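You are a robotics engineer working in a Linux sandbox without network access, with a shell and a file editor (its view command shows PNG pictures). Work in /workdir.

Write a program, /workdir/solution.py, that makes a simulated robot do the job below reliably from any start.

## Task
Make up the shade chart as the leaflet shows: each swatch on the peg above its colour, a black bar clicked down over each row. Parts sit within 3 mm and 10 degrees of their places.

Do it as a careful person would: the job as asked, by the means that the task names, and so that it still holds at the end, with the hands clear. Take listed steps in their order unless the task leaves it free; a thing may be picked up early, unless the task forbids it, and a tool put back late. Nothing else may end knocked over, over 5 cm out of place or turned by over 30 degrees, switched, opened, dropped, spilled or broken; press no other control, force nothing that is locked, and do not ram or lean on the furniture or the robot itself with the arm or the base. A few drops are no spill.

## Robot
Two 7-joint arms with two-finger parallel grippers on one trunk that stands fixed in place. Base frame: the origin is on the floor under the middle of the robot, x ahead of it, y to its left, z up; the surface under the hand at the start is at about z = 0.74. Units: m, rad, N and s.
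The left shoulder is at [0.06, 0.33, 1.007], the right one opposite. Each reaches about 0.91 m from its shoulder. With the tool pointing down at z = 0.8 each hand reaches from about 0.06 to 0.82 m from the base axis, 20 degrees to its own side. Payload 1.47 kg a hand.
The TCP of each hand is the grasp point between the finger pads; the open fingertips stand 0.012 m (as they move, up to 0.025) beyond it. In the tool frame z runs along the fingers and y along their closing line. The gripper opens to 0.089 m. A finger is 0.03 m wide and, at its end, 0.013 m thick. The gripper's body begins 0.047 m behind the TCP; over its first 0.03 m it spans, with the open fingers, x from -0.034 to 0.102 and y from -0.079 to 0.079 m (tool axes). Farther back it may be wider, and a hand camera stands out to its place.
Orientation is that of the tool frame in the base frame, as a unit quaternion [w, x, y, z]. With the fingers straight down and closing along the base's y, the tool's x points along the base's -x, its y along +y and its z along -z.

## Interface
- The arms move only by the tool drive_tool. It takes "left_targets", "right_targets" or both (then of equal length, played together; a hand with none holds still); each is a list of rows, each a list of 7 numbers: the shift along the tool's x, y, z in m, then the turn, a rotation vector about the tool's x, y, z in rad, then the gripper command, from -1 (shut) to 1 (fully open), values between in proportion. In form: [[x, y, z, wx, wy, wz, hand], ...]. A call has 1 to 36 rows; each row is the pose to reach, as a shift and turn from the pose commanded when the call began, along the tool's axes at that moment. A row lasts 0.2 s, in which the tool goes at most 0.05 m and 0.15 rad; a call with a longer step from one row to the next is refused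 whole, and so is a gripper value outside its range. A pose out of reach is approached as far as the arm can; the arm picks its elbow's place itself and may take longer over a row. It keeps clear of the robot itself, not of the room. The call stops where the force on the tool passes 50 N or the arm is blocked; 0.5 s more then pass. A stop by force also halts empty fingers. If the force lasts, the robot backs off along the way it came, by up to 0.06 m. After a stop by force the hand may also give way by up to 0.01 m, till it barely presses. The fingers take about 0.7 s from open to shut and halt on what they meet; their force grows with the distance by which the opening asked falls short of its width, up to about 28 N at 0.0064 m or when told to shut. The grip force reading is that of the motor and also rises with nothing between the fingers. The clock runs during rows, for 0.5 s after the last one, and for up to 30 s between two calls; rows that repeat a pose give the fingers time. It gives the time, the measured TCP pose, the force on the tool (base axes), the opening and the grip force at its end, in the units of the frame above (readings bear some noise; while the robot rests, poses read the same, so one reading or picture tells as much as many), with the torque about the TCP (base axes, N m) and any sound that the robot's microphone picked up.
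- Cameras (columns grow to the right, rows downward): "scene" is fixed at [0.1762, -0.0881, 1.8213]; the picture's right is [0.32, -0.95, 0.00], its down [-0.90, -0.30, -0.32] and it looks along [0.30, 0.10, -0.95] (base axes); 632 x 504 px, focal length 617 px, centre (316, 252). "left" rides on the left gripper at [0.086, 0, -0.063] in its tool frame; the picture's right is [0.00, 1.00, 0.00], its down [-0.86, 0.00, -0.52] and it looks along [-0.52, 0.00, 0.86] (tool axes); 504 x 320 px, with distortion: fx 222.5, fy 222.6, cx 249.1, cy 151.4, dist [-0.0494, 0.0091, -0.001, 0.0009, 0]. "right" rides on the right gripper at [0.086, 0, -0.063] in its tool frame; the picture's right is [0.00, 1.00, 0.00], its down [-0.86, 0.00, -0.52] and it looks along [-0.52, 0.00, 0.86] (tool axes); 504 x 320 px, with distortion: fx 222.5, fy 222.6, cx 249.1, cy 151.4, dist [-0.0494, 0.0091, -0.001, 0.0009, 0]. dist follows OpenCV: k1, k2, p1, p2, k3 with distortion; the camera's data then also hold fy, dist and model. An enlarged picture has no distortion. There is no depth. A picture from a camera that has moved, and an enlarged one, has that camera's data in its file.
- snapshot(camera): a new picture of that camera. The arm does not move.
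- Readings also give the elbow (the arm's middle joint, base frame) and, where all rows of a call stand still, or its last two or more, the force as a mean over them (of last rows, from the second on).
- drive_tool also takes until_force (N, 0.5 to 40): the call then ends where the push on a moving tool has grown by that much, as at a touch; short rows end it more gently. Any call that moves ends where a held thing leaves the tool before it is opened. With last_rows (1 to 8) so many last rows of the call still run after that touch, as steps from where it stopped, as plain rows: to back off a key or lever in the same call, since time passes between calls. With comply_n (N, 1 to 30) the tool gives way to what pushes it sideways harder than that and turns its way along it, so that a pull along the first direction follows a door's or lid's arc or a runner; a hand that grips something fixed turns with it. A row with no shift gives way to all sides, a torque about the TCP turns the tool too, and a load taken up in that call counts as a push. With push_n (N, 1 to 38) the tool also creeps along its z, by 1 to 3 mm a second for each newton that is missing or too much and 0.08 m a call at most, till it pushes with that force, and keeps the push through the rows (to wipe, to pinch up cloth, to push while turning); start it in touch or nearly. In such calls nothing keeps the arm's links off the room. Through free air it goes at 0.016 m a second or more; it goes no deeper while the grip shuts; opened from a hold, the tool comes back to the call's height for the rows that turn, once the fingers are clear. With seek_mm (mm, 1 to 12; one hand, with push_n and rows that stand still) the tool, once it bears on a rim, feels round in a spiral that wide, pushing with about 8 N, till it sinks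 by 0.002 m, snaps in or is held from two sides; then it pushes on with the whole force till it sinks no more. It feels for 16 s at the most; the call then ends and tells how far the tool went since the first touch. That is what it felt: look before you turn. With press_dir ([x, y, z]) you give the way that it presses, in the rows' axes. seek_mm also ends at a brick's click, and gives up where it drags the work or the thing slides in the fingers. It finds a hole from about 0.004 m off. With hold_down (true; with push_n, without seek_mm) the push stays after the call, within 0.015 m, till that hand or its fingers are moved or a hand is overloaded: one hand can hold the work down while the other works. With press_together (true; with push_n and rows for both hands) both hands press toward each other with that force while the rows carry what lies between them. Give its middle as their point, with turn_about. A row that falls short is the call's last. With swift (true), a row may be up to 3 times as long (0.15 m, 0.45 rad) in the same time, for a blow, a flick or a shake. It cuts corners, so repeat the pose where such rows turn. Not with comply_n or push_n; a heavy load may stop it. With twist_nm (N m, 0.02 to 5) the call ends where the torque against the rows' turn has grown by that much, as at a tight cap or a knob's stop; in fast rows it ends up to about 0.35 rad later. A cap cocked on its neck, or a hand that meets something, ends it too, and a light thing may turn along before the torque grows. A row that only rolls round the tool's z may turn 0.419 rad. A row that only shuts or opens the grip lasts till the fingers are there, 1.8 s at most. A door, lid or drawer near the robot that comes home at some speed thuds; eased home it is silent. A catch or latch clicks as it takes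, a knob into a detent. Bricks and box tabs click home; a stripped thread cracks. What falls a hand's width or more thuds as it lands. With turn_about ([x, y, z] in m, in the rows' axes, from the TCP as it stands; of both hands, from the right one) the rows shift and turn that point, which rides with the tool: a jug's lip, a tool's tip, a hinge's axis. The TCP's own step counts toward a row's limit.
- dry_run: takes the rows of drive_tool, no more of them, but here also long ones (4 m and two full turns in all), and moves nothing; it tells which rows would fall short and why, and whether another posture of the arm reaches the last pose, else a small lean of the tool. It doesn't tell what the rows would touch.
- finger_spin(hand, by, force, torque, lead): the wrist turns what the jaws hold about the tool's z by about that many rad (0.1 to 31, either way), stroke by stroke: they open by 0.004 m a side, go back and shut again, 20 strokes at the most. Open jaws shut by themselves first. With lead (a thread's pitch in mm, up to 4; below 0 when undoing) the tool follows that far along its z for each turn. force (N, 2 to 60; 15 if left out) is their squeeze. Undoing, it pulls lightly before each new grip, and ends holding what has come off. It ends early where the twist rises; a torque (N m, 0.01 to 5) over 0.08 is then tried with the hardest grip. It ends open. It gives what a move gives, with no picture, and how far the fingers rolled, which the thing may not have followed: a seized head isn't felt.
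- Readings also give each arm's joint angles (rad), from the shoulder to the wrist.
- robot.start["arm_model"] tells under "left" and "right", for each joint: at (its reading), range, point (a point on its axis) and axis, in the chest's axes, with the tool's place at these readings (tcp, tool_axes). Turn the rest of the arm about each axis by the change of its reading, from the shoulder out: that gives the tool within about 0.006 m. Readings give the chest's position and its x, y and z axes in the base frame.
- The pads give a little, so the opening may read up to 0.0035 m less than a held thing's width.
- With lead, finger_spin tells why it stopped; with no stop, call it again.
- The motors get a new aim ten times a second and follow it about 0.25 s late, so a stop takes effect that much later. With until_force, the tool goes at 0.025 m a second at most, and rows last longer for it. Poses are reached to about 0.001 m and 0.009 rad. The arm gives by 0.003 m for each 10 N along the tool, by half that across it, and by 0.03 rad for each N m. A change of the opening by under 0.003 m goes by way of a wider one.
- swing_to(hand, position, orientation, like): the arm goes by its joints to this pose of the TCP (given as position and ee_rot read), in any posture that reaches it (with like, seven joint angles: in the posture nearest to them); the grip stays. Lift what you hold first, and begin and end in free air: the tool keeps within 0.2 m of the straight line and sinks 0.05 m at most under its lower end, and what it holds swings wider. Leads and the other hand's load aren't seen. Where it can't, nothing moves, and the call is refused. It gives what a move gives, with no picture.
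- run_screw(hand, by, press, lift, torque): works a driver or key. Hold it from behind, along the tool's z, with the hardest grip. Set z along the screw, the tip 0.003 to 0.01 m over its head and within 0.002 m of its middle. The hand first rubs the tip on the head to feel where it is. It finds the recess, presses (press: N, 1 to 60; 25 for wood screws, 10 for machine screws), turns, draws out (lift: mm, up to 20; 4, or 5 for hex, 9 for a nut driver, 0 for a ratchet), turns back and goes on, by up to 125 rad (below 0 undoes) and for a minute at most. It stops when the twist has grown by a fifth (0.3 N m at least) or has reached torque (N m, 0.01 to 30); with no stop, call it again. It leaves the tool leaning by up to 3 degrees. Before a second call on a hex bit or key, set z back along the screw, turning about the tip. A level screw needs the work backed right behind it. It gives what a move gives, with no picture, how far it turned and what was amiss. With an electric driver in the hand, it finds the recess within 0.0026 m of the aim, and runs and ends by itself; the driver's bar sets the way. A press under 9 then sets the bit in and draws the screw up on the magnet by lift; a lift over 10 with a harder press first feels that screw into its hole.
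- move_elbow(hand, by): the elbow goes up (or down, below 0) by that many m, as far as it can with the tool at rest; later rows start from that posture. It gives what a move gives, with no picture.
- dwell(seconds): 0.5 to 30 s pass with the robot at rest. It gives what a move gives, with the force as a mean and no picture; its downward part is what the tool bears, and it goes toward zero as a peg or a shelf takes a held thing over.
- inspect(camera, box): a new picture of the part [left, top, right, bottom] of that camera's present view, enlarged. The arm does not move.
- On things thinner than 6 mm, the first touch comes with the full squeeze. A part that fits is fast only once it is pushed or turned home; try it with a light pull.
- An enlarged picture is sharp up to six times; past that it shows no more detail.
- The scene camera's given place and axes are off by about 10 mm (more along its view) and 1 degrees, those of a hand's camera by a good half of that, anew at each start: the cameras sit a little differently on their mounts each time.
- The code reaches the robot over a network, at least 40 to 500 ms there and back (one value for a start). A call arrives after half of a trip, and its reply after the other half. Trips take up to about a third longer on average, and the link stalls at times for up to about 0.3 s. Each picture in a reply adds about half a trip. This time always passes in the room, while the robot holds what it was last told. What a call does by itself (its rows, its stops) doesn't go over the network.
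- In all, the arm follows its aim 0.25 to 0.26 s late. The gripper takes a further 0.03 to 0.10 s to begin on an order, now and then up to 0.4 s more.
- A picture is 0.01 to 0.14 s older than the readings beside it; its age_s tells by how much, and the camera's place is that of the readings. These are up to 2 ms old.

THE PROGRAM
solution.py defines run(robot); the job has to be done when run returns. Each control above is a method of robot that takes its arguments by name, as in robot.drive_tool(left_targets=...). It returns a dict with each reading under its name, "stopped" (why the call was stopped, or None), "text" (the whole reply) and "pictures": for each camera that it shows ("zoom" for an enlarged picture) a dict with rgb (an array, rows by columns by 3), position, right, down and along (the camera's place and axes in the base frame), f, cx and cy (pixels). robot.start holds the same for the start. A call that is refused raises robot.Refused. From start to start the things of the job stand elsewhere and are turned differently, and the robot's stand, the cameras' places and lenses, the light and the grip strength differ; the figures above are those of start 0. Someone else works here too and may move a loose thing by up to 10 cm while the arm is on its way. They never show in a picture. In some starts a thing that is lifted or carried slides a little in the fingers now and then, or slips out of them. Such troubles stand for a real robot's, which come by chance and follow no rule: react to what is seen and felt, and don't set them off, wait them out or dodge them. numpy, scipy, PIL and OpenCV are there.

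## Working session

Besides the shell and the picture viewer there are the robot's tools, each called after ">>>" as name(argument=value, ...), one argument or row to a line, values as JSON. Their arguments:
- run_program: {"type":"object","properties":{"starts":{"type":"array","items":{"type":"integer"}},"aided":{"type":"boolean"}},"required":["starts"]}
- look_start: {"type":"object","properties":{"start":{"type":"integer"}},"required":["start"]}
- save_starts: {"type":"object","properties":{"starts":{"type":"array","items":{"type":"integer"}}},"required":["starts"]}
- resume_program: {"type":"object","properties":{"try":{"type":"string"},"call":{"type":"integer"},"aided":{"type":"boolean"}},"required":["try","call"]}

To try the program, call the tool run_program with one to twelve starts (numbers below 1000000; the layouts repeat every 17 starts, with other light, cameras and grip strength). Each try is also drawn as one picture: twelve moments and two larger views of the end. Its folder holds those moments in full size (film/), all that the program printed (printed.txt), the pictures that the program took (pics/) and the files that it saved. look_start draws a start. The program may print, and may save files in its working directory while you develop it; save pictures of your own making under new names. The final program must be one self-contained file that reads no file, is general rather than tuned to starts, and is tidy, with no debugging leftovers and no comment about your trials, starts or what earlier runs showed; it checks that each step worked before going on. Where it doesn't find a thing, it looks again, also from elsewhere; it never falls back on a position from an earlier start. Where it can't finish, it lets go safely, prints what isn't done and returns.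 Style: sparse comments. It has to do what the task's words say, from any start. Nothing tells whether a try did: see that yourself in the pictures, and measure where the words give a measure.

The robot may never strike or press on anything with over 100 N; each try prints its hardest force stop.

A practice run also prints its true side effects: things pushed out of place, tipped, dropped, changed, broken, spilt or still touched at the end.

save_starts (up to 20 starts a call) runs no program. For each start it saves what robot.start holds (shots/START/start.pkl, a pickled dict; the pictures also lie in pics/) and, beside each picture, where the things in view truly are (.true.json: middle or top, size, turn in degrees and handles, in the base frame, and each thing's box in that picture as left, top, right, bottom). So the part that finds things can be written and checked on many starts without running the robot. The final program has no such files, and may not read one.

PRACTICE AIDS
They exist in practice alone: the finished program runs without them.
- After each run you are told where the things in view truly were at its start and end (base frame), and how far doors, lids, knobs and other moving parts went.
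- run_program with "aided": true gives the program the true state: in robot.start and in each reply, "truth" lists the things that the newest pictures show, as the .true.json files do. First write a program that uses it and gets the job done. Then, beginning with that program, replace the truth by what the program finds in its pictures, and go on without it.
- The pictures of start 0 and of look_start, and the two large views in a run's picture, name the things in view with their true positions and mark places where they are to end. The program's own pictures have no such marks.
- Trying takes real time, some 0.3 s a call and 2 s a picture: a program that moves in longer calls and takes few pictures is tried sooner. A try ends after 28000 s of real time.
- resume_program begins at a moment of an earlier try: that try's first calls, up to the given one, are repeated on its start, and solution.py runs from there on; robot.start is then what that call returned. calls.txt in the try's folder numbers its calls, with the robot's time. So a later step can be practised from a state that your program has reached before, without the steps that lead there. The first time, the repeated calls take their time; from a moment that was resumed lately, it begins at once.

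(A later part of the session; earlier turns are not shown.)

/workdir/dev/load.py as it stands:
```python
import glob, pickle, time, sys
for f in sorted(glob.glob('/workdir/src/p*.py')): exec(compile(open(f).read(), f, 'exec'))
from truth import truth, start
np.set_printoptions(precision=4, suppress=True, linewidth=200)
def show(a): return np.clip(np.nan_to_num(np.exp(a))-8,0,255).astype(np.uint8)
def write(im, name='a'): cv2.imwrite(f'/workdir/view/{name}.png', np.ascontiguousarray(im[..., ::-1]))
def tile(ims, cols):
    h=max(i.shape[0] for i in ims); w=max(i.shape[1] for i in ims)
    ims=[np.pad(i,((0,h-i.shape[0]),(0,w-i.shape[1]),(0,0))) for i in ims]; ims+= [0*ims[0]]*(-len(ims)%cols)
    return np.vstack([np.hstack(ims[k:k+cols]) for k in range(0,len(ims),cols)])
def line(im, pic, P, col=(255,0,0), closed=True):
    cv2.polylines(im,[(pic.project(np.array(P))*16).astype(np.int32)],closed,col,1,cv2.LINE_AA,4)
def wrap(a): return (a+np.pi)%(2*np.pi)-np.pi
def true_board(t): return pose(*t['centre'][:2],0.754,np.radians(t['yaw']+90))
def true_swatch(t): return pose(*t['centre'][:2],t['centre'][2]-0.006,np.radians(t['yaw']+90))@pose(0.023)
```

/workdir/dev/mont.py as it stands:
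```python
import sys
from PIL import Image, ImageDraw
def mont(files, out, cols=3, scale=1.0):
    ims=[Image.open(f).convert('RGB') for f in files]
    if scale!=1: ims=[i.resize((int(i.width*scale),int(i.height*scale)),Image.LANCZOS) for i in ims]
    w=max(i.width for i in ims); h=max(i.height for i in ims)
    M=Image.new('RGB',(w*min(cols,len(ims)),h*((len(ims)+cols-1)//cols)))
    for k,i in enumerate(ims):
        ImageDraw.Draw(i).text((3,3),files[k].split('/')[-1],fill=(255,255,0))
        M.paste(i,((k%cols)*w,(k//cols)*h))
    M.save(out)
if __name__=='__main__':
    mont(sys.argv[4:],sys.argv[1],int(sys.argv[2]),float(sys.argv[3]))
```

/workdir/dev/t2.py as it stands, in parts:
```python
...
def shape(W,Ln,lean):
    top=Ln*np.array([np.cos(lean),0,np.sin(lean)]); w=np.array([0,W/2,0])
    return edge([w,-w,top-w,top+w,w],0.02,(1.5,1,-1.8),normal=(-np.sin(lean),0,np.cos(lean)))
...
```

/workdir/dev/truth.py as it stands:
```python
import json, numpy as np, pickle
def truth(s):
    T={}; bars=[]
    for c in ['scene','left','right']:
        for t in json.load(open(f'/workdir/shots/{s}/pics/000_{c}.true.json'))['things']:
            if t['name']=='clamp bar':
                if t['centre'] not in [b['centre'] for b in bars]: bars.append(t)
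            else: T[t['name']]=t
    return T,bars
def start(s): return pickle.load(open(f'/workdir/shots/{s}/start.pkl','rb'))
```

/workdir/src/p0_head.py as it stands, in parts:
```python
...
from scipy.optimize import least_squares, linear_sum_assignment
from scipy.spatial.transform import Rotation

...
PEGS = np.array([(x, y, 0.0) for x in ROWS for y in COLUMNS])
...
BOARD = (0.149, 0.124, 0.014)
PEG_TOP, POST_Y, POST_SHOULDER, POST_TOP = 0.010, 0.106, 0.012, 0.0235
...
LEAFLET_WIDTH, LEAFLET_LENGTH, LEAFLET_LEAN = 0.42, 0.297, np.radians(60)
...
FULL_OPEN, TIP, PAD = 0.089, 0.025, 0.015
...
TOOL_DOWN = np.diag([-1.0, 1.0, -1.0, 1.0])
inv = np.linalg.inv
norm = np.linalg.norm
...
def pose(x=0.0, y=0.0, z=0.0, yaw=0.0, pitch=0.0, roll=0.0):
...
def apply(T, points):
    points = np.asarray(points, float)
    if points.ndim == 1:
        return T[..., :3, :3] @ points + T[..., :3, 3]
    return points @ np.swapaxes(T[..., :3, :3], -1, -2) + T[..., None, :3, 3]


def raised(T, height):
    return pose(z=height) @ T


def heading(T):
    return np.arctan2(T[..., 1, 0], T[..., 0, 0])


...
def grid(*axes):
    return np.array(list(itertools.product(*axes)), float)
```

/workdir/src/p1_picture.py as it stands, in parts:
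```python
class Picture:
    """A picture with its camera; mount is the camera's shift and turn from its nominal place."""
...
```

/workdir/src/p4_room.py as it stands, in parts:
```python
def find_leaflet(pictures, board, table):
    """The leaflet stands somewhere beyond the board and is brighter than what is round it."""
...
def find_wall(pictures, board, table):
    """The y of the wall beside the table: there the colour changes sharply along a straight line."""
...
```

View /workdir/start0/pics/000_scene.png

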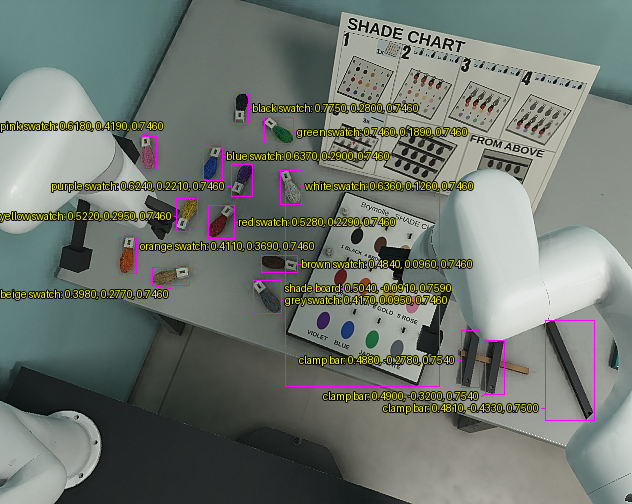

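```bash
cd /workdir/dev; python -c "
exec(open('load.py').read())
for r in ('004','005','006'):
    L=pickle.load(open(f'../runs/{r}_start0/log.pkl','rb'))
    print(r,[(i,l['tag'],l['side'][0]) for i,l in enumerate(L)])
L=pickle.load(open('../runs/006_start0/log.pkl','rb'))
write(cv2.resize(tile([l['pic']['rgb'] for l in L],4),None,fx=.7,fy=.7,interpolation=cv2.INTER_AREA))
"; cat e2.py | head -50
```

```text
004 [(0, 'board', 'r'), (1, 'boardz', 'r'), (2, 'board', 'r'), (3, 'boardz', 'r'), (4, 'board', 'r'), (5, 'boardz', 'r'), (6, 'board', 'r'), (7, 'boardz', 'r'), (8, 'board', 'r'), (9, 'boardz', 'r'), (10, 'board', 'r'), (11, 'boardz', 'r'), (12, 'side', 'r'), (13, 'sidez', 'r'), (14, 'sidez', 'r'), (15, 'side', 'r'), (16, 'sidez', 'r'), (17, 'sidez', 'r'), (18, 'bar', 'r'), (19, 'barz', 'r'), (20, 'bar', 'r'), (21, 'barz', 'r'), (22, 'bar', 'r'), (23, 'barz', 'r'), (24, 'sw', 'l'), (25, 'swz', 'l'), (26, 'sw', 'l'), (27, 'swz', 'l'), (28, 'sw', 'l'), (29, 'swz', 'l'), (30, 'sw', 'l'), (31, 'swz', 'l')]
005 [(0, 'board', 'r'), (1, 'boardz', 'r'), (2, 'board', 'r'), (3, 'boardz', 'r'), (4, 'board', 'r'), (5, 'boardz', 'r'), (6, 'board', 'r'), (7, 'boardz', 'r'), (8, 'board', 'r'), (9, 'boardz', 'r'), (10, 'board', 'r'), (11, 'boardz', 'r'), (12, 'board', 'r'), (13, 'boardz', 'r'), (14, 'board', 'r'), (15, 'boardz', 'r'), (16, 'boardz', 'r'), (17, 'boardz', 'r'), (18, 'boardz', 'r'), (19, 'boardz', 'r'), (20, 'end', 'r')]
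006 [(0, 'pre', 'l'), (1, 'held', 'l'), (2, 'lifted', 'l'), (3, 'hover', 'l'), (4, 'down', 'l'), (5, 'after', 'l'), (6, 'pre', 'l'), (7, 'held', 'l'), (8, 'lifted', 'l'), (9, 'hover', 'l'), (10, 'down', 'l'), (11, 'after', 'l'), (12, 'bar', 'r'), (13, 'barhover', 'r'), (14, 'bardown', 'r'), (15, 'barafter', 'r')]
def run(robot):
    L, R = Arm(robot, 'left'), Arm(robot, 'right')
    R.move([0.45, -0.12, 0.9], tool_R(0))
    for i in range(2):
        r = robot.dwell(seconds=1); print(r['right_position'], r['right_ee_rot'])
    for i in range(3): R.move([0.45, -0.12, 0.9], tool_R(0))
    for d in [0.0003, 0.0003, 0.0005, 0.001, -0.0003, -0.0003, -0.001, 0, 0.005, -0.005]:
        p0 = R.p; R.drive([[d, d, 0, 0, 0, 0, 1]]); print(d, ((R.p - p0) * 1000).round(1))
    for d in [0.05, -0.05, 0.05, -0.05]:
        p0 = R.p; R.drive([[d*k/2, 0, 0, 0, 0, 0, 1] for k in (1, 2)]); print(d, ((R.p - p0) * 1000).round(1))
    for d in [0.05, -0.05]:
        p0 = R.p; R.drive([[d*k/2, 0, 0, 0, 0, 0, 1] for k in (1, 2, 2, 2, 2)]); print(d, ((R.p - p0) * 1000).round(1))
    for g in [0.5, 0, -0.25, -0.5, -0.75, -0.9, -1, 1]:
        r = R.drive([[0, 0, 0, 0, 0, 0, g]]); print(g, r['right_opening'], r['right_gripper_force'], r['time'])
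    c = np.array([0.504, -0.091, 0.75])
    cam = np.array([0.086, 0, -0.063]); along = np.array([-0.518, 0, 0.855])
    for yaw, pitch, dist in [(0, -0.3, 0.26), (0, 0.2, 0.28), (-0.8, 0, 0.26), (-1.6, -0.3, 0.26), (-2.4, -0.2, 0.26), (-3.1, -0.5, 0.26)]:
        Rm = tool_R(yaw, pitch)
        p = c - Rm @ along * dist - Rm @ cam
        R.move(p, Rm, hold=2)
        R.snap('board')
        R.snap('boardz', [126, 50, 378, 210])
    robot.inspect(camera='scene', box=[330, 150, 560, 380])
    # side views of the pegs and posts
    R.move([0.45, -0.12, 0.9], tool_R(-1.57, 0), hold=2)
    R.move([0.43, -0.10, 0.81], tool_R(-1.57, 0.25), hold=2)
    R.snap('side'); R.snap('sidez', [190, 60, 310, 140]); R.snap('sidez', [190, 130, 310, 210])
    R.move([0.43, -0.10, 0.9], tool_R(-1.57, 0.0), hold=2)
    R.move([0.43, -0.10, 0.9], tool_R(0, 0.0), hold=2)
    R.move([0.43, -0.02, 0.81], tool_R(0, 0.25), hold=2)
    R.snap('side'); R.snap('sidez', [190, 130, 310, 210]); R.snap('sidez', [280, 130, 400, 210])
    R.move([0.43, -0.10, 0.9], tool_R(0, 0.0), hold=2)
    for x, pitch in [(0.38, -0.54), (0.45, -0.54), (0.40, 0.2)]:
        R.move([x, -0.30, 0.81], tool_R(0, pitch), hold=2)
        R.snap('bar'); R.snap('barz', [170, 100, 330, 200])
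    R.move([0.45, -0.3, 0.95], tool_R(0, 0.0), hold=2)
    c = np.array([0.484, 0.096, 0.75])
    for yaw, pitch, dist in [(0, -0.54, 0.13), (0, 0.2, 0.15), (-1.57, 0.2, 0.15), (-1.57, -0.54, 0.13)]:
        Rm = tool_R(yaw, pitch)
        p = c - Rm @ along * dist - Rm @ cam
        p[2] = max(p[2], 0.81)
        L.move(p, Rm, hold=2)
        L.snap('sw'); L.snap('swz', [169, 100, 329, 200])
    save()
```

View /workdir/view/a.png

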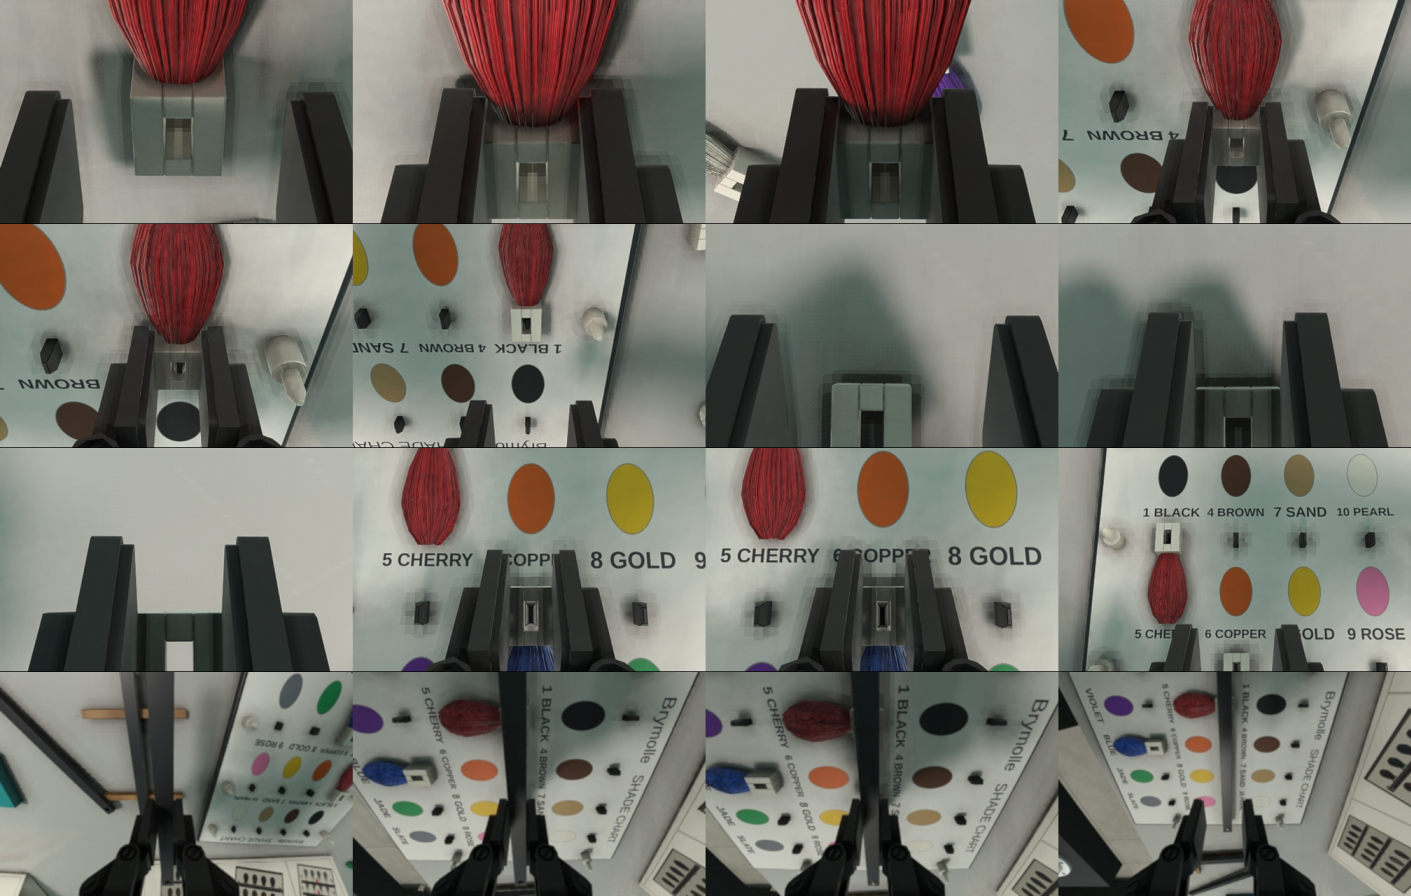

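```bash
cd /workdir/dev; python -c "
exec(open('load.py').read())
for s in range(17):
    T,bars=truth(s)
    print(s,'board',T['shade board']['centre'][:2],[ (b['centre'][:2],b['yaw'],b['tilt']) for b in bars])
    print('    ',[(k,v['centre'],v.get('size')) for k,v in T.items() if 'swatch' not in k and k!='shade board'])
st=start(0)
for side in ('left','right'):
    m=st['arm_model'][side]
    for k in m: print(side,k,np.array(m[k]).tolist())
print([k for k in st]); print([start(s)['chest position'] for s in range(17)])
"
```

```text
0 board [0.504, -0.091] [([0.488, -0.278], 3.0, 0), ([0.49, -0.32], 3.0, 0), ([0.481, -0.433], -144.0, 5)]
     []
1 board [0.658, -0.024] [([0.58, -0.191], 4.0, 0), ([0.582, -0.233], 4.0, 0), ([0.672, -0.338], -23.0, 0)]
     []
2 board [0.581, -0.05] [([0.593, -0.308], 177.0, 0), ([0.597, -0.259], -5.0, 0), ([0.631, -0.396], 4.0, 0)]
     []
3 board [0.512, 0.005] [([0.53, -0.168], 0.0, 0), ([0.53, -0.21], 0.0, 0), ([0.531, -0.308], 40.0, 4)]
     []
4 board [0.63, -0.08] [([0.636, -0.257], 10.0, 0), ([0.678, -0.435], 177.0, 0), ([0.594, -0.381], -179.0, 0)]
     []
5 board [0.564, -0.075] [([0.505, -0.406], -169.0, 0), ([0.588, -0.305], 4.0, 0), ([0.591, -0.347], 4.0, 0)]
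     []
6 board [0.57, 0.0] [([0.562, -0.205], 176.0, 0), ([0.602, -0.257], 4.0, 0), ([0.514, -0.384], -18.0, 0)]
     []
7 board [0.52, 0.0] [([0.456, -0.338], -149.0, 0), ([0.463, -0.223], 180.0, 0), ([0.48, -0.252], 0.0, 0)]
     []
8 board [0.726, -0.091] [([0.733, -0.265], 2.0, 0), ([0.713, -0.44], -165.0, 0), ([0.736, -0.349], 2.0, 0)]
     []
9 board [0.659, -0.097] [([0.713, -0.267], -1.0, 0), ([0.712, -0.308], -1.0, 0), ([0.639, -0.408], -33.0, 0)]
     []
10 board [0.63, -0.03] [([0.718, -0.176], 0.0, 0), ([0.669, -0.271], 0.0, 0), ([0.665, -0.346], -179.0, 0)]
     []
11 board [0.601, -0.105] [([0.549, -0.461], 176.0, 0), ([0.664, -0.314], 174.0, 0), ([0.528, -0.393], 0.0, 0)]
     []
12 board [0.518, -0.092] [([0.471, -0.274], 5.0, 0), ([0.475, -0.316], 5.0, 0), ([0.693, -0.421], 30.0, 0)]
     []
13 board [0.626, -0.087] [([0.751, -0.305], 178.0, 3), ([0.597, -0.425], 17.0, 0), ([0.628, -0.347], 3.0, 0)]
     []
14 board [0.418, -0.085] [([0.458, -0.266], -8.0, 5), ([0.3, -0.42], 10.0, 0), ([0.316, -0.313], 1.0, 5)]
     []
15 board [0.554, -0.097] [([0.634, -0.437], 1.0, 0), ([0.535, -0.308], -6.0, 0), ([0.532, -0.375], -173.0, 3)]
     []
16 board [0.48, -0.08] [([0.481, -0.381], -180.0, 0), ([0.54, -0.437], -170.0, 0), ([0.431, -0.267], -14.0, 0)]
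     []
left at [0.35413, -0.47805, -0.09023, 2.18602, -0.04189, 1.43204, -2.86217]
left range [[-3.05433, 3.05433], [-2.02458, 2.05949], [-3.05433, 3.05433], [-0.05236, 3.15905], [-3.05433, 3.05433], [-1.65806, 3.10669], [-3.05433, 3.05433]]
left point [[0.06, 0.33, 0.0], [0.06, 0.33, 0.0], [-0.0664, 0.3767, 0.2602], [-0.0212, 0.3651, 0.2842], [0.316, 0.2716, 0.3135], [0.316, 0.2716, 0.3135], [0.389, 0.2506, 0.2165]]
left axis [[0.0, 0.0, -1.0], [0.3467, 0.938, 0.0], [0.4315, -0.1595, -0.8879], [0.2702, 0.9619, -0.0415], [-0.9519, 0.2733, 0.1384], [0.276, 0.9612, 0.0], [0.0, 0.0, 1.0]]
left slides [False, False, False, False, False, False, False]
left tcp [0.389, 0.2506, 0.0667]
left tool_axes [[-1.0, 0.0002, 0.0], [0.0002, 1.0, 0.0], [0.0, 0.0, -1.0]]
right at [1.44321, -0.40684, -0.86167, 2.06769, -0.31241, 1.35787, -2.4494]
right range [[-3.05433, 3.05433], [-2.02458, 2.05949], [-3.05433, 3.05433], [-0.05236, 3.15905], [-3.05433, 3.05433], [-1.65806, 3.10669], [-3.05433, 3.05433]]
right point [[0.06, -0.33, 0.0], [0.06, -0.33, 0.0], [0.0452, -0.445, 0.2691], [0.0888, -0.4189, 0.2826], [0.3737, -0.2137, 0.2823], [0.3737, -0.2137, 0.2823], [0.4323, -0.1653, 0.1853]]
right axis [[0.0, 0.0, 1.0], [-0.9919, 0.1273, 0.0], [-0.0504, -0.3925, 0.9184], [-0.5571, 0.7742, 0.3003], [0.7527, 0.6236, -0.2113], [-0.638, 0.77, -0.0001], [0.0001, -0.0002, -1.0]]
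right slides [False, False, False, False, False, False, False]
right tcp [0.4323, -0.1653, 0.0355]
right tool_axes [[-1.0, 0.0002, -0.0001], [0.0002, 1.0, -0.0002], [0.0001, -0.0002, -1.0]]
['stopped', 'text', 'time', 'left_position', 'left_ee_rot', 'left_contact_force', 'left_wrist_torque', 'left_opening', 'left_gripper_force', 'left_joint angles', 'left_elbow', 'right_position', 'right_ee_rot', 'right_contact_force', 'right_wrist_torque', 'right_opening', 'right_gripper_force', 'right_joint angles', 'right_elbow', 'chest position', 'chest axes', 'pictures', 'arm_model']
[[0.0, -0.0001, 1.0069], [0.0001, -0.0, 1.007], [-0.0001, -0.0, 1.0069], [-0.0, -0.0, 1.0071], [-0.0, -0.0001, 1.007], [-0.0001, -0.0001, 1.0069], [0.0, 0.0002, 1.0069], [-0.0002, 0.0001, 1.007], [-0.0, -0.0001, 1.0069], [-0.0001, 0.0001, 1.0069], [0.0001, -0.0001, 1.0069], [0.0002, 0.0003, 1.0072], [0.0, -0.0001, 1.007], [-0.0, 0.0002, 1.007], [-0.0001, -0.0001, 1.0071], [0.0, 0.0, 1.0068], [0.0, 0.0001, 1.0069]]
```

```bash
cd /workdir/dev; python mont.py ../view/b.png 4 0.55 $(for s in 1 3 5 7 8 9 10 12 13 14 15 16; do echo ../shots/$s/pics/000_scene.png; done)
```

```text
(no output)
```

View /workdir/view/b.png

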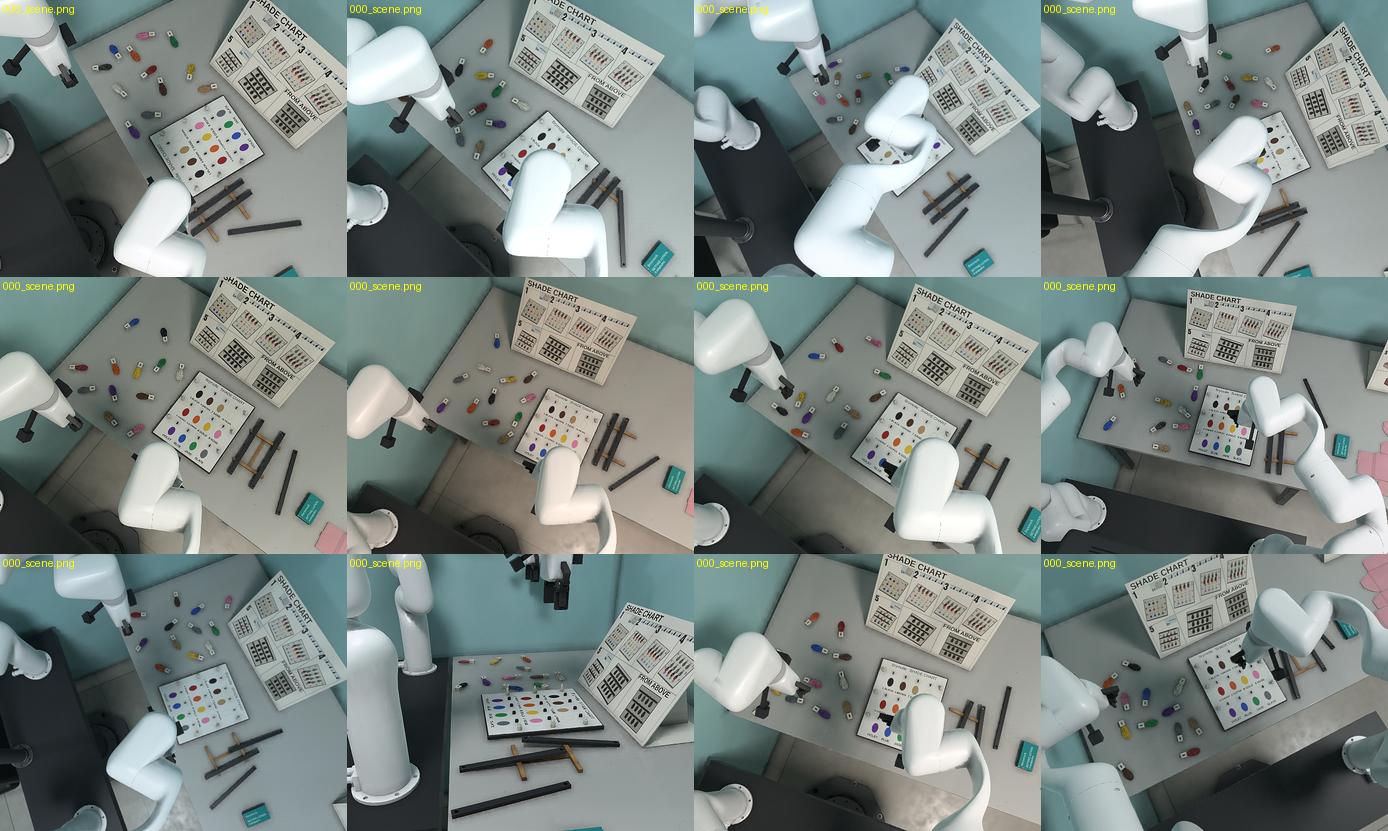

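```bash
cd /workdir/src; cat > p6_body.py <<'EOF'
def revolve(axis, angles):
    K, a = np.cross(np.eye(3), axis), angles[:, None, None]
    return np.eye(3) + np.sin(a) * K + (1 - np.cos(a)) * (K @ K)


class Linkage:
    """The kinematics and the bulk of one arm, for many postures at once."""

    # Spheres in the tool frame: x, y, z, radius.
    HAND = np.array([(x, y, z, 0.022) for x in (-0.014, 0.014) for y in (-0.058, 0, 0.058) for z in (-0.067, -0.11)]
                    + [(0.086, 0, -0.065, 0.024), (0.05, 0, -0.075, 0.025), (0, 0, -0.16, 0.048),
                       (0, 0.02, -0.025, 0.022), (0, -0.02, -0.025, 0.022)])
    TIPS = np.array([(x, y, 0.019, 0.006) for x in (-0.011, 0.011) for y in (-0.018, 0.018)])

    def __init__(self, start, side):
        model = start['arm_model'][side]
        self.outward = 1 if side == 'left' else -1
        self.at, self.limits = np.array(model['at']), np.array(model['range'])
        self.points = np.array(model['point']) + start['chest position']
        self.axes = np.array(model['axis']) / norm(model['axis'], axis=1)[:, None]
        self.tool = pose(*(np.array(model['tcp']) + start['chest position']))
        self.tool[:3, :3] = Rotation.from_matrix(np.transpose(model['tool_axes'])).as_matrix()
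        self.shoulder = self.points[0]

    def forward(self, q):
        T = np.tile(np.eye(4), (len(q), 1, 1))
        points, axes = [], []
        for i in range(7):
            points.append(apply(T, self.points[i]))
            axes.append(T[:, :3, :3] @ self.axes[i])
            T[:, :3, :3] = T[:, :3, :3] @ revolve(self.axes[i], q[:, i] - self.at[i])
            T[:, :3, 3] = points[-1] - T[:, :3, :3] @ self.points[i]
        return T @ self.tool, np.stack(points, 1), np.stack(axes, 1)

    def guess(self, targets, swivel):
        reach = apply(targets, (0, 0, -0.247)) - self.shoulder
        q = np.tile([0, 0.5, 0, 1.6, 0, 1.0, 0], (len(targets), 1))
        q[:, 2] = 2 * swivel * self.axes[0, 2]
        q[:, 0] = np.arctan2(reach[:, 1], reach[:, 0]) * self.axes[0, 2] - q[:, 2]
        tool, _, axes = self.forward(q)
        D = inv(tool) @ targets
        q[:, 6] = np.arctan2(D[:, 1, 0] - D[:, 0, 1], D[:, 0, 0] + D[:, 1, 1]) * (axes[:, 6] * tool[:, :3, 2]).sum(1)
        return q

    def solve(self, targets, swivel, q=None):
        """Postures that reach the targets with the elbow swivelled to the right by so much, and which of them do."""
        q = self.guess(targets, swivel) if q is None else q.copy()
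        todo = np.arange(len(q))
        for _ in range(20):
            tool, points, axes = self.forward(q[todo])
            turn = Rotation.from_matrix(targets[todo, :3, :3] @ np.swapaxes(tool[:, :3, :3], 1, 2)).as_rotvec()
            error = np.c_[targets[todo, :3, 3] - tool[:, :3, 3], 0.3 * turn, 0.3 * (swivel[todo] - axes[:, 3, 2])]
            sway = np.cross(axes, axes[:, 3:4])[..., 2:] * (np.arange(7) < 3)[:, None]
            J = np.concatenate([np.cross(axes, tool[:, None, :3, 3] - points), 0.3 * axes, 0.3 * sway], 2)
            step = np.linalg.solve(J @ np.swapaxes(J, 1, 2) + 2e-5 * np.eye(7), J @ error[..., None])[..., 0]
            q[todo] += step / np.maximum(1, abs(step).max(1, keepdims=True) / 0.5)
            q[:, [3, 5]] = np.maximum(q[:, [3, 5]], (0.62, 0.33))
            todo = todo[norm(error, axis=1) > 3e-4]
            if not len(todo):
                break
        twisted = np.cos(q[:, 2]) < 0
        q[twisted, :3] = q[twisted, :3] * (1, -1, 1) + (np.pi, 0, np.pi)
        q = (q + np.pi) % (2 * np.pi) - np.pi
        good = ((q > self.limits[:, 0] + 0.12) & (q < self.limits[:, 1] - 0.12)).all(1)
        good[todo] = False
        return q, good

    def spheres(self, q):
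        """The tool's poses, and the middles and radii of spheres that cover the arm and the hand."""
        tool, points, axes = self.forward(q)
        elbow, wrist, out = points[:, 3], points[:, 5], self.outward * axes
        links = [elbow + 0.085 * out[:, 3], elbow + 0.02 * out[:, 3], points[:, 2], (points[:, 2] + points[:, 1]) / 2,
                 0.65 * elbow + 0.35 * wrist, 0.3 * elbow + 0.7 * wrist + 0.06 * out[:, 5],
                 wrist + 0.072 * out[:, 5], wrist, points[:, 6] - 0.07 * tool[:, :3, 2], points[:, 6]]
        middles = np.concatenate([np.stack(links, 1), apply(tool, self.HAND[:, :3])], 1)
        return tool, middles, np.r_[np.full(len(links), 0.05), self.HAND[:, 3]]


class Room:
    """What the arms have to keep clear of."""

    def __init__(self, table, wall, board, leaflet):
        self.table, self.wall, self.board, self.leaflet = table, wall, board, leaflet

    def upright_gaps(self, middles, radii):
        x, y, z = np.moveaxis(apply(inv(self.leaflet), middles), -1, 0)
        sine, cosine = np.sin(LEAFLET_LEAN), np.cos(LEAFLET_LEAN)
        leaflet = np.max([z * cosine - x * sine, abs(y) - LEAFLET_WIDTH / 2, z - LEAFLET_LENGTH * sine], 0)
        behind = self.leaflet[0, 3] + 0.22 - middles[..., 0]
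        return (np.stack([self.wall - middles[..., 1], leaflet, behind], 1) - radii).min(-1)

    def height(self, middles, radii):
        """Above the table, or above the posts where the board is."""
        x, y, _ = np.moveaxis(apply(inv(self.board), middles), -1, 0)
        outside = np.maximum(abs(x) - BOARD[0], abs(y) - BOARD[1]) - radii
        return (middles[..., 2] - radii - self.table - np.clip(BOARD[2] + PEG_TOP - outside, 0, BOARD[2] + PEG_TOP)).min(-1)
EOF
cat > p7_arm.py <<'EOF'
class Planner:
    """Finds postures for one arm and ways between them."""

    SWIVELS = (0.3, 0.1, 0.55)
    MARGINS = np.array([0.012, 0.02, 0.02, 0.04, 0.008, 0.035])

    def __init__(self, start, side, room):
        self.linkage, self.room = Linkage(start, side), room
        self.q = np.array(start[side + '_joint angles'])
        self.other = None

    def gaps(self, q, load):
        """Room to spare toward wall, leaflet, back wall and other arm, under the hand, and under fingers and load."""
        tool, middles, radii = self.linkage.spheres(q)
        _, others, other_radii = self.other.linkage.spheres(self.other.q[None])
        apart = (cdist(middles.reshape(-1, 3), others[0]) - other_radii).min(1).reshape(len(q), -1) - radii
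        load = np.vstack([Linkage.TIPS, load])
        ends = apply(tool, load[:, :3])
        upright = self.room.upright_gaps(np.concatenate([middles, ends], 1), np.r_[radii, load[:, 3]])
        return tool, np.c_[upright, apart.min(1), self.room.height(middles, radii), self.room.height(ends, load[:, 3])] - self.MARGINS

    def postures(self, chains, load=NO_LOAD, alone=False):
        """For each chain of tool poses the best posture at its first pose, and its cost (infinite if there is none)."""
        swivel = np.repeat(self.SWIVELS, len(chains))
        chains = np.concatenate([chains] * len(self.SWIVELS))
        first, good = self.linkage.solve(chains[:, 0], swivel)
        cost = np.where(good, 0.3 * abs(swivel - self.SWIVELS[0]), np.inf)
        for k in range(chains.shape[1]):
            live = np.flatnonzero(np.isfinite(cost))
            if not len(live):
                break
            q, good = self.linkage.solve(chains[live, k], swivel[live], first[live])
            gaps = self.gaps(q, load)[1]
            upright = gaps[:, :3 if alone else 4].min(1)
            good &= (upright > 0) & (gaps[:, 4] > 0) & (abs(q - first[live])[:, 4:].max(1) < 1)
            strain = 15 * np.maximum(0.03 - upright, 0) + np.maximum(0.55 - q[:, 5], 0) + np.maximum(0.9 - q[:, 3], 0)
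            cost[live] += np.where(good, strain / chains.shape[1], np.inf)
        cost = cost.reshape(len(self.SWIVELS), -1)
        return first.reshape(*cost.shape, 7)[cost.argmin(0), np.arange(cost.shape[1])], cost.min(0)

    def swings(self, starts, ends, load, least):
        """The lengths of straight swings in joint space; infinite where one is not clear or strays."""
        along = np.linspace(0, 1, 20)[:, None]
        tool, gaps = self.gaps((starts[:, None] + along * (ends - starts)[:, None]).reshape(-1, 7), load)
        path = tool[:, :3, 3].reshape(len(starts), -1, 3)
        stray = norm(path - path[:, :1] - along * (path[:, -1:] - path[:, :1]), axis=-1).max(1)
        sink = path[:, [0, -1], 2].min(1) - path[..., 2].min(1)
        clear = (gaps >= least).reshape(len(starts), -1).all(1) & (stray < 0.15) & (sink < 0.035)
        return np.where(clear, norm(np.diff(path, axis=1) * (1, 1, 2), axis=-1).sum(1) + 0.05 * norm(ends - starts, axis=1), np.inf)

    def route(self, start, goal, load):
        """The postures to swing through on the way to the goal, or None."""
        least = np.minimum(self.gaps(np.array([start, goal]), load)[1].min(0) - 0.004, 0)
        if np.isfinite(self.swings(start[None], goal[None], load, least)[0]):
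            return [goal]
        random = np.random.default_rng(0)
        for spread in (0.08, 0.2, 0.4):
            share = np.repeat(random.uniform(0, 1, (150, 2)), (6, 1), axis=1)
            vias = start + share * (goal - start) + random.normal(0, spread, (150, 7))
            vias = np.clip(vias, self.linkage.limits[:, 0] + 0.12, self.linkage.limits[:, 1] - 0.12)
            vias = vias[(self.gaps(vias, load)[1] > 0.005).all(1) & (vias[:, 3] > 0.65) & (vias[:, 5] > 0.35)]
            if len(vias):
                length = sum(self.swings(vias, np.tile(end, (len(vias), 1)), load, least) for end in (start, goal))
                if np.isfinite(length.min()):
                    return [vias[length.argmin()], goal]
        return None
EOF
sed -i 's/^from scipy.spatial.transform/from scipy.spatial.distance import cdist\nfrom scipy.spatial.transform/; s/^TOOL_DOWN = .*/&\nNO_LOAD = np.zeros((0, 4))/' p0_head.py
cd ../dev; cat > t4.py <<'EOF'
exec(open('load.py').read())
import os
NAMES='black brown beige white red orange yellow pink purple blue green grey'.split()
def grip(flip, lean, skew=0):
    G=pose(yaw=flip+skew,pitch=lean)@TOOL_DOWN
    low=-np.minimum(apply(G,(PAD,0,TIP))[...,2],apply(G,(-PAD,0,TIP))[...,2])
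    c=np.einsum('...ij,...j->...i',G[...,:3,:3],np.stack([-PAD*np.clip(lean/0.7,-1,1),0*lean,0*lean+TIP],-1))
    G[...,:2,3]=-c[...,:2]; G[...,2,3]=low+0.002
    return G
def hover(T): return raised(T@pose(z=-0.035),0.035)
if not os.path.exists('rooms.pkl'):
    R={}
    for s in range(17):
        st=start(s); B=true_board(truth(s)[0]['shade board']); P=[Picture(p) for p in st['pictures'].values()]
        R[s]=(find_leaflet(P,B,0.74)[0],find_wall(P,B,0.74)[0])
    pickle.dump(R,open('rooms.pkl','wb'))
ROOMS=pickle.load(open('rooms.pkl','rb'))
if __name__=='__main__':
  for s in map(int,sys.argv[1:]):
    st=start(s); T,bars=truth(s); B=true_board(T['shade board'])
    room=Room(0.74,ROOMS[s][1],B,ROOMS[s][0])
    L,R=Planner(st,'left',room),Planner(st,'right',room); L.other,R.other=R,L
    g=grid([0,np.pi],[-0.3,-0.15,0,0.2,0.4,0.6,0.8,0.95]); G=grip(*g.T)
    out=[]; t0=time.time()
    for i,n in enumerate(NAMES):
        if n+' swatch' not in T: out.append(n+':?'); continue
        S=true_swatch(T[n+' swatch']); P=B@pose(*PEGS[i])
        pick=L.postures(np.stack([hover(S@G),S@G],1),alone=True)[1]
        pl=[A.postures(np.stack([hover(P@G),P@G],1),alone=True)[1] for A in (L,R)]
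        tot=pick+pl[0]+abs(g[:,1]); k=tot.argmin()
        if np.isfinite(tot[k]): out.append(f'{n[:3]}:{g[k,1]:.1f}/{tot[k]:.1f}')
        else:
            gg=grid([0,np.pi],[-0.3,-0.15,0,0.2,0.4,0.6,0.8,0.95],[0,-.3,.3,-.55,.55]); GG=grip(*gg.T)
            p2=L.postures(np.stack([hover(S@GG),S@GG],1),alone=True)[1]+abs(gg[:,1])+2*abs(gg[:,2]); k=p2.argmin()
            out.append(f'[{n[:3]} {S[:2,3].round(2)} pick {gg[k,1:] if np.isfinite(p2[k]) else "NONE"} L{np.isfinite(pl[0]).sum()} R{np.isfinite(pl[1]).sum()}]')
    print(s,round(room.wall,3),round(time.time()-t0,1),' '.join(out))
EOF
python t4.py $(seq 0 16)
```

```text
0 0.479 2.2 bla:0.0/0.0 bro:0.0/0.0 bei:0.0/0.1 whi:0.2/0.3 red:0.0/0.0 ora:0.0/0.3 yel:0.0/0.0 [pin [0.64 0.43] pick [0.95 0.3 ] L10 R15] pur:0.0/0.0 blu:0.0/0.0 gre:0.0/0.0 gre:0.0/0.0
1 0.523 2.3 bla:0.0/0.3 bro:0.0/0.0 bei:-0.3/0.4 whi:0.0/0.0 red:-0.1/0.2 ora:0.0/0.2 yel:0.0/0.0 pin:-0.1/0.7 pur:0.4/0.5 blu:-0.3/0.3 [gre [0.77 0.4 ] pick [-0.15  0.  ] L5 R7] gre:-0.1/0.1
2 0.543 2.0 bla:0.0/0.0 bro:-0.1/0.1 bei:0.2/0.2 [whi [0.77 0.28] pick [0. 0.] L5 R10] red:0.0/0.0 ora:-0.1/0.3 yel:0.0/0.0 pin:0.0/0.0 pur:0.0/0.0 blu:0.0/0.0 gre:0.0/0.0 gre:0.0/0.0
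3 0.601 2.7 bla:0.0/0.0 bro:0.0/0.0 bei:-0.1/0.1 whi:0.0/0.0 red:0.0/0.0 ora:0.0/0.2 yel:0.0/0.0 pin:0.0/0.0 pur:0.0/0.0 blu:0.0/0.0 gre:0.0/0.1 gre:0.0/0.0
4 0.509 4.1 bla:0.2/0.3 [bro [0.82 0.08] pick [0.8 0.3] L5 R7] bei:0.6/0.6 whi:0.8/0.9 red:0.0/0.4 ora:0.0/0.0 yel:-0.1/0.1 pin:0.6/0.6 pur:0.0/0.0 blu:0.0/0.0 gre:0.0/0.0 gre:0.0/0.0
5 0.477 5.1 bla:-0.1/0.2 bro:0.0/0.0 bei:0.0/0.0 whi:0.0/0.0 red:0.0/0.0 ora:0.0/0.0 yel:0.0/0.0 pin:0.0/0.0 [pur [0.56 0.42] pick [ 0.8  -0.55] L7 R12] blu:-0.1/0.2 gre:0.0/0.0 gre:0.0/0.0
6 0.551 4.3 bla:0.0/0.0 bro:0.0/0.0 bei:0.0/0.1 whi:-0.3/0.4 red:0.0/0.0 ora:0.0/0.0 yel:-0.3/0.4 pin:0.0/0.0 pur:0.0/0.0 blu:0.0/0.0 gre:-0.3/0.6 gre:0.0/0.0
7 0.553 3.7 bla:0.0/0.0 bro:0.0/0.0 bei:0.0/0.0 whi:0.0/0.1 red:0.0/0.0 ora:0.0/0.0 yel:0.0/0.0 pin:0.0/0.0 pur:0.0/0.0 blu:0.2/0.7 gre:0.0/0.4 gre:0.0/0.0
8 0.515 4.4 [bla [0.91 0.22] pick [ 0.95 -0.3 ] L2 R3] bro:0.9/1.3 [bei [0.53 0.16] pick [0. 0.] L0 R4] [whi [0.85 0.1 ] pick [0.8 0. ] L0 R5] red:-0.3/0.3 ora:0.4/0.5 yel:0.9/1.4 [pin [0.53 0.09] pick [0. 0.] L2 R9] pur:0.0/0.0 [blu [0.86 0.37] pick [0.6 0. ] L7 R11] [gre [0.78 0.17] pick [0.2 0. ] L7 R11] gre:0.4/0.4
9 0.501 4.3 bla:0.4/0.6 bro:0.6/0.7 bei:0.8/1.1 [whi [0.78 0.29] pick [-0.15  0.3 ] L1 R7] red:-0.1/0.1 ora:-0.1/0.2 [yel [0.76 0.21] pick [0. 0.] L5 R11] [pin [0.71 0.09] pick [0. 0.] L4 R11] pur:0.0/0.0 [blu [0.94 0.33] pick NONE L10 R13] gre:0.0/0.0 gre:-0.1/0.2
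10 0.557 3.3 bla:-0.1/0.2 bro:0.2/0.3 bei:-0.3/0.4 whi:0.9/1.3 red:0.9/1.2 ora:0.0/0.0 yel:0.0/0.0 [pin [0.91 0.32] pick NONE L7 R11] pur:0.0/0.0 blu:0.0/0.0 [gre [0.81 0.2 ] pick [0.4 0.3] L12 R13] gre:0.0/0.0
11 0.495 3.4 bla:0.2/0.2 bro:-0.3/0.5 [bei [0.48 0.44] pick [0.8 0.3] L4 R9] whi:0.9/1.1 red:0.0/0.1 ora:0.0/0.0 yel:-0.1/0.1 pin:0.6/0.8 pur:0.0/0.0 blu:0.2/0.7 gre:0.4/0.5 gre:0.0/0.0
12 0.493 3.4 bla:0.0/0.0 bro:0.0/0.1 bei:-0.1/0.1 whi:0.2/0.3 red:0.0/0.2 ora:0.0/0.0 yel:0.0/0.0 pin:0.0/0.0 pur:-0.1/0.1 blu:0.0/0.0 gre:0.4/0.7 gre:-0.1/0.4
13 0.503 3.8 bla:0.2/0.4 bro:-0.3/0.5 bei:0.6/0.6 whi:0.8/0.9 red:0.0/0.0 ora:0.0/0.1 yel:-0.1/0.1 [pin [0.9  0.26] pick NONE L6 R12] pur:0.0/0.0 blu:0.2/0.2 [gre [0.8  0.21] pick [0.4 0.3] L11 R14] gre:0.0/0.0
14 0.495 3.2 bla:0.0/0.1 bro:0.0/0.1 [bei [0.67 0.17] pick NONE L11 R13] whi:0.0/0.0 red:0.2/0.3 ora:0.0/0.1 yel:0.0/0.5 pin:0.0/0.0 pur:0.0/0.0 blu:0.0/0.0 gre:0.0/0.0 gre:0.0/0.0
15 0.495 3.6 bla:0.0/0.2 bro:-0.1/0.1 bei:0.2/0.3 whi:0.4/0.5 red:0.0/0.0 ora:0.0/0.0 yel:0.0/0.1 pin:-0.1/0.1 pur:0.0/0.0 blu:0.0/0.0 gre:0.0/0.5 gre:0.0/0.0
16 0.501 3.4 bla:0.0/0.0 bro:0.0/0.4 bei:0.0/0.0 whi:0.0/0.1 red:0.0/0.0 ora:0.0/0.0 yel:0.0/0.0 pin:0.0/0.0 pur:0.0/0.0 blu:0.0/0.0 gre:0.0/0.0 gre:0.0/0.0
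```

```bash
cd /workdir/dev; cat > t5.py <<'EOF'
exec(open('t4.py').read().split("if __name__")[0])
st=start(0); K=Linkage(st,'left')
for lean in (0,0.3,0.6,0.8,0.95,1.1):
  row=[]
  for yaw in (np.pi,np.pi-0.4,np.pi-0.8, np.pi+0.4, np.pi+0.8):
    xs=np.arange(0.7,1.0,0.005); T=pose(xs,0.33,0.74,yaw)@grip(np.array(0.),np.array(lean))
    r=[]
    for sw in (0,0.3):
        q,ok=K.solve(T,np.full(len(xs),sw)); r.append((xs[ok].max()-0.06).round(3) if ok.any() else 0)
    row.append(f'{r[0]}/{r[1]} q6 {q[ok][-1][5] if ok.any() else 0:.2f}')
  print(lean,row)
for s,n in [(8,'black'),(9,'blue'),(10,'pink'),(13,'pink'),(14,'beige'),(4,'brown'),(0,'pink'),(5,'purple'),(11,'beige')]:
    T,_=truth(s); S=true_swatch(T[n+' swatch']); d=S[:2,3]-(0.06,0.33)
    print(s,n,S[:2,3],norm(d).round(3),'tab dir rel. reach',np.degrees(wrap(heading(S)-np.arctan2(d[1],d[0]))).round(), 'in leaflet', apply(inv(ROOMS[s][0]),S[:3,3]))
EOF
python t5.py
```

```text
0 ['0.72/0.72 q6 1.27', '0.72/0.72 q6 1.27', '0.72/0.72 q6 1.27', '0.72/0.72 q6 1.27', '0.72/0.72 q6 1.27']
0.3 ['0.79/0.79 q6 0.92', '0.785/0.78 q6 0.94', '0.765/0.765 q6 1.06', '0.785/0.785 q6 0.95', '0.765/0.765 q6 0.99']
0.6 ['0.845/0.845 q6 0.55', '0.835/0.83 q6 0.67', '0.805/0.8 q6 0.93', '0.835/0.835 q6 0.60', '0.805/0.805 q6 0.82']
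0.8 ['0/0 q6 0.00', '0.855/0.855 q6 0.54', '0.82/0.82 q6 0.90', '0.855/0.86 q6 0.41', '0.82/0.82 q6 0.73']
0.95 ['0/0.67 q6 0.33', '0.865/0.865 q6 0.48', '0.83/0.83 q6 0.91', '0.865/0 q6 0.00', '0.83/0.83 q6 0.73']
1.1 ['0/0 q6 0.00', '0.87/0.87 q6 0.49', '0.835/0.835 q6 0.96', '0.87/0.77 q6 0.33', '0.835/0.835 q6 0.76']
8 black [0.907  0.2175] 0.854 tab dir rel. reach -126.0 in leaflet [-0.0322  0.2846  0.    ]
9 blue [0.9377 0.3291] 0.878 tab dir rel. reach 26.0 in leaflet [0.0133 0.2813 0.    ]
10 pink [0.9144 0.3179] 0.854 tab dir rel. reach 95.0 in leaflet [0.0113 0.324  0.    ]
13 pink [0.8972 0.2574] 0.84 tab dir rel. reach -125.0 in leaflet [0.0279 0.2746 0.    ]
14 beige [0.6717 0.1674] 0.633 tab dir rel. reach -143.0 in leaflet [0.0632 0.2647 0.    ]
4 brown [0.8174 0.0769] 0.799 tab dir rel. reach 112.0 in leaflet [-0.0567  0.2023  0.    ]
0 pink [0.6381 0.4302] 0.587 tab dir rel. reach 19.0 in leaflet [-0.0488  0.5577  0.    ]
5 purple [0.5629 0.4196] 0.511 tab dir rel. reach -16.0 in leaflet [-0.2324  0.4558  0.    ]
11 beige [0.4841 0.4362] 0.437 tab dir rel. reach 15.0 in leaflet [-0.4162  0.5501  0.    ]
```

```bash
cd /workdir; df -h . | tail -1; cat runs/006_start0/pics/007_zoom.json | head -c 700; echo; head -12 runs/006_start0/calls.txt | cut -c1-200; python - <<'EOF'
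import pickle
st=pickle.load(open('shots/0/start.pkl','rb')); print({k:(v if k!='rgb' else v.shape) for k,v in st['pictures']['left'].items()})
EOF
cat runs/004_start0/pics/$(ls runs/004_start0/pics | grep right.json | sed -n 2p) | head -c 600; grep -h -o "stopped in row.*" runs/006_start0/printed.txt | head -5
```

```text
/dev/vda        252G  1.5G   80G   2% /
{"position": [0.462, 0.2446, 0.8305], "right": [0.2424, 0.9702, 0.0002], "down": [0.7777, -0.1944, 0.5978], "along": [0.58, -0.1448, -0.8016], "f": 924.7, "cx": 252.7, "cy": 5.6, "age_s": 0.028}
1 6.5 s swing_to
2 13.9 s swing_to
3 14.9 s drive_tool
4 15.7 s drive_tool
5 15.8 s inspect
6 16.7 s drive_tool
7 17.9 s drive_tool
8 18.0 s inspect
9 19.2 s drive_tool
10 19.3 s inspect
11 26.3 s swing_to
12 27.3 s drive_tool
{'position': array([0.3028, 0.2499, 1.1366]), 'right': array([2.e-04, 1.e+00, 5.e-04]), 'down': array([ 8.557e-01, -4.000e-04,  5.174e-01]), 'along': array([ 5.174e-01,  4.000e-04, -8.557e-01]), 'f': 222.5, 'cx': 249.1, 'cy': 151.4, 'fy': 222.6, 'dist': array([-0.0494,  0.0091, -0.001 ,  0.0009,  0.    ]), 'model': 'radial', 'age_s': 0.025, 'rgb': (320, 504, 3)}
{"position": [0.442, -0.0863, 1.0024], "right": [-0.0012, 1.0, 0.0025], "down": [0.9699, 0.0006, 0.2439], "along": [0.2439, 0.0027, -0.9699], "f": 222.5, "cx": 249.1, "cy": 151.4, "fy": 222.6, "dist": [-0.0494, 0.0091, -0.001, 0.0009, 0], "model": "radial", "age_s": 0.037}stopped in row 2 (left hand): the arm was blocked; the commanded pose ']
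stopped in row 1 (left hand): the arm was blocked; the commanded pose ']
stopped in row 1 (right hand): the force on the tool changed by as muc']
stopped in row 1 (right hand): the force on the tool changed by as muc']
```

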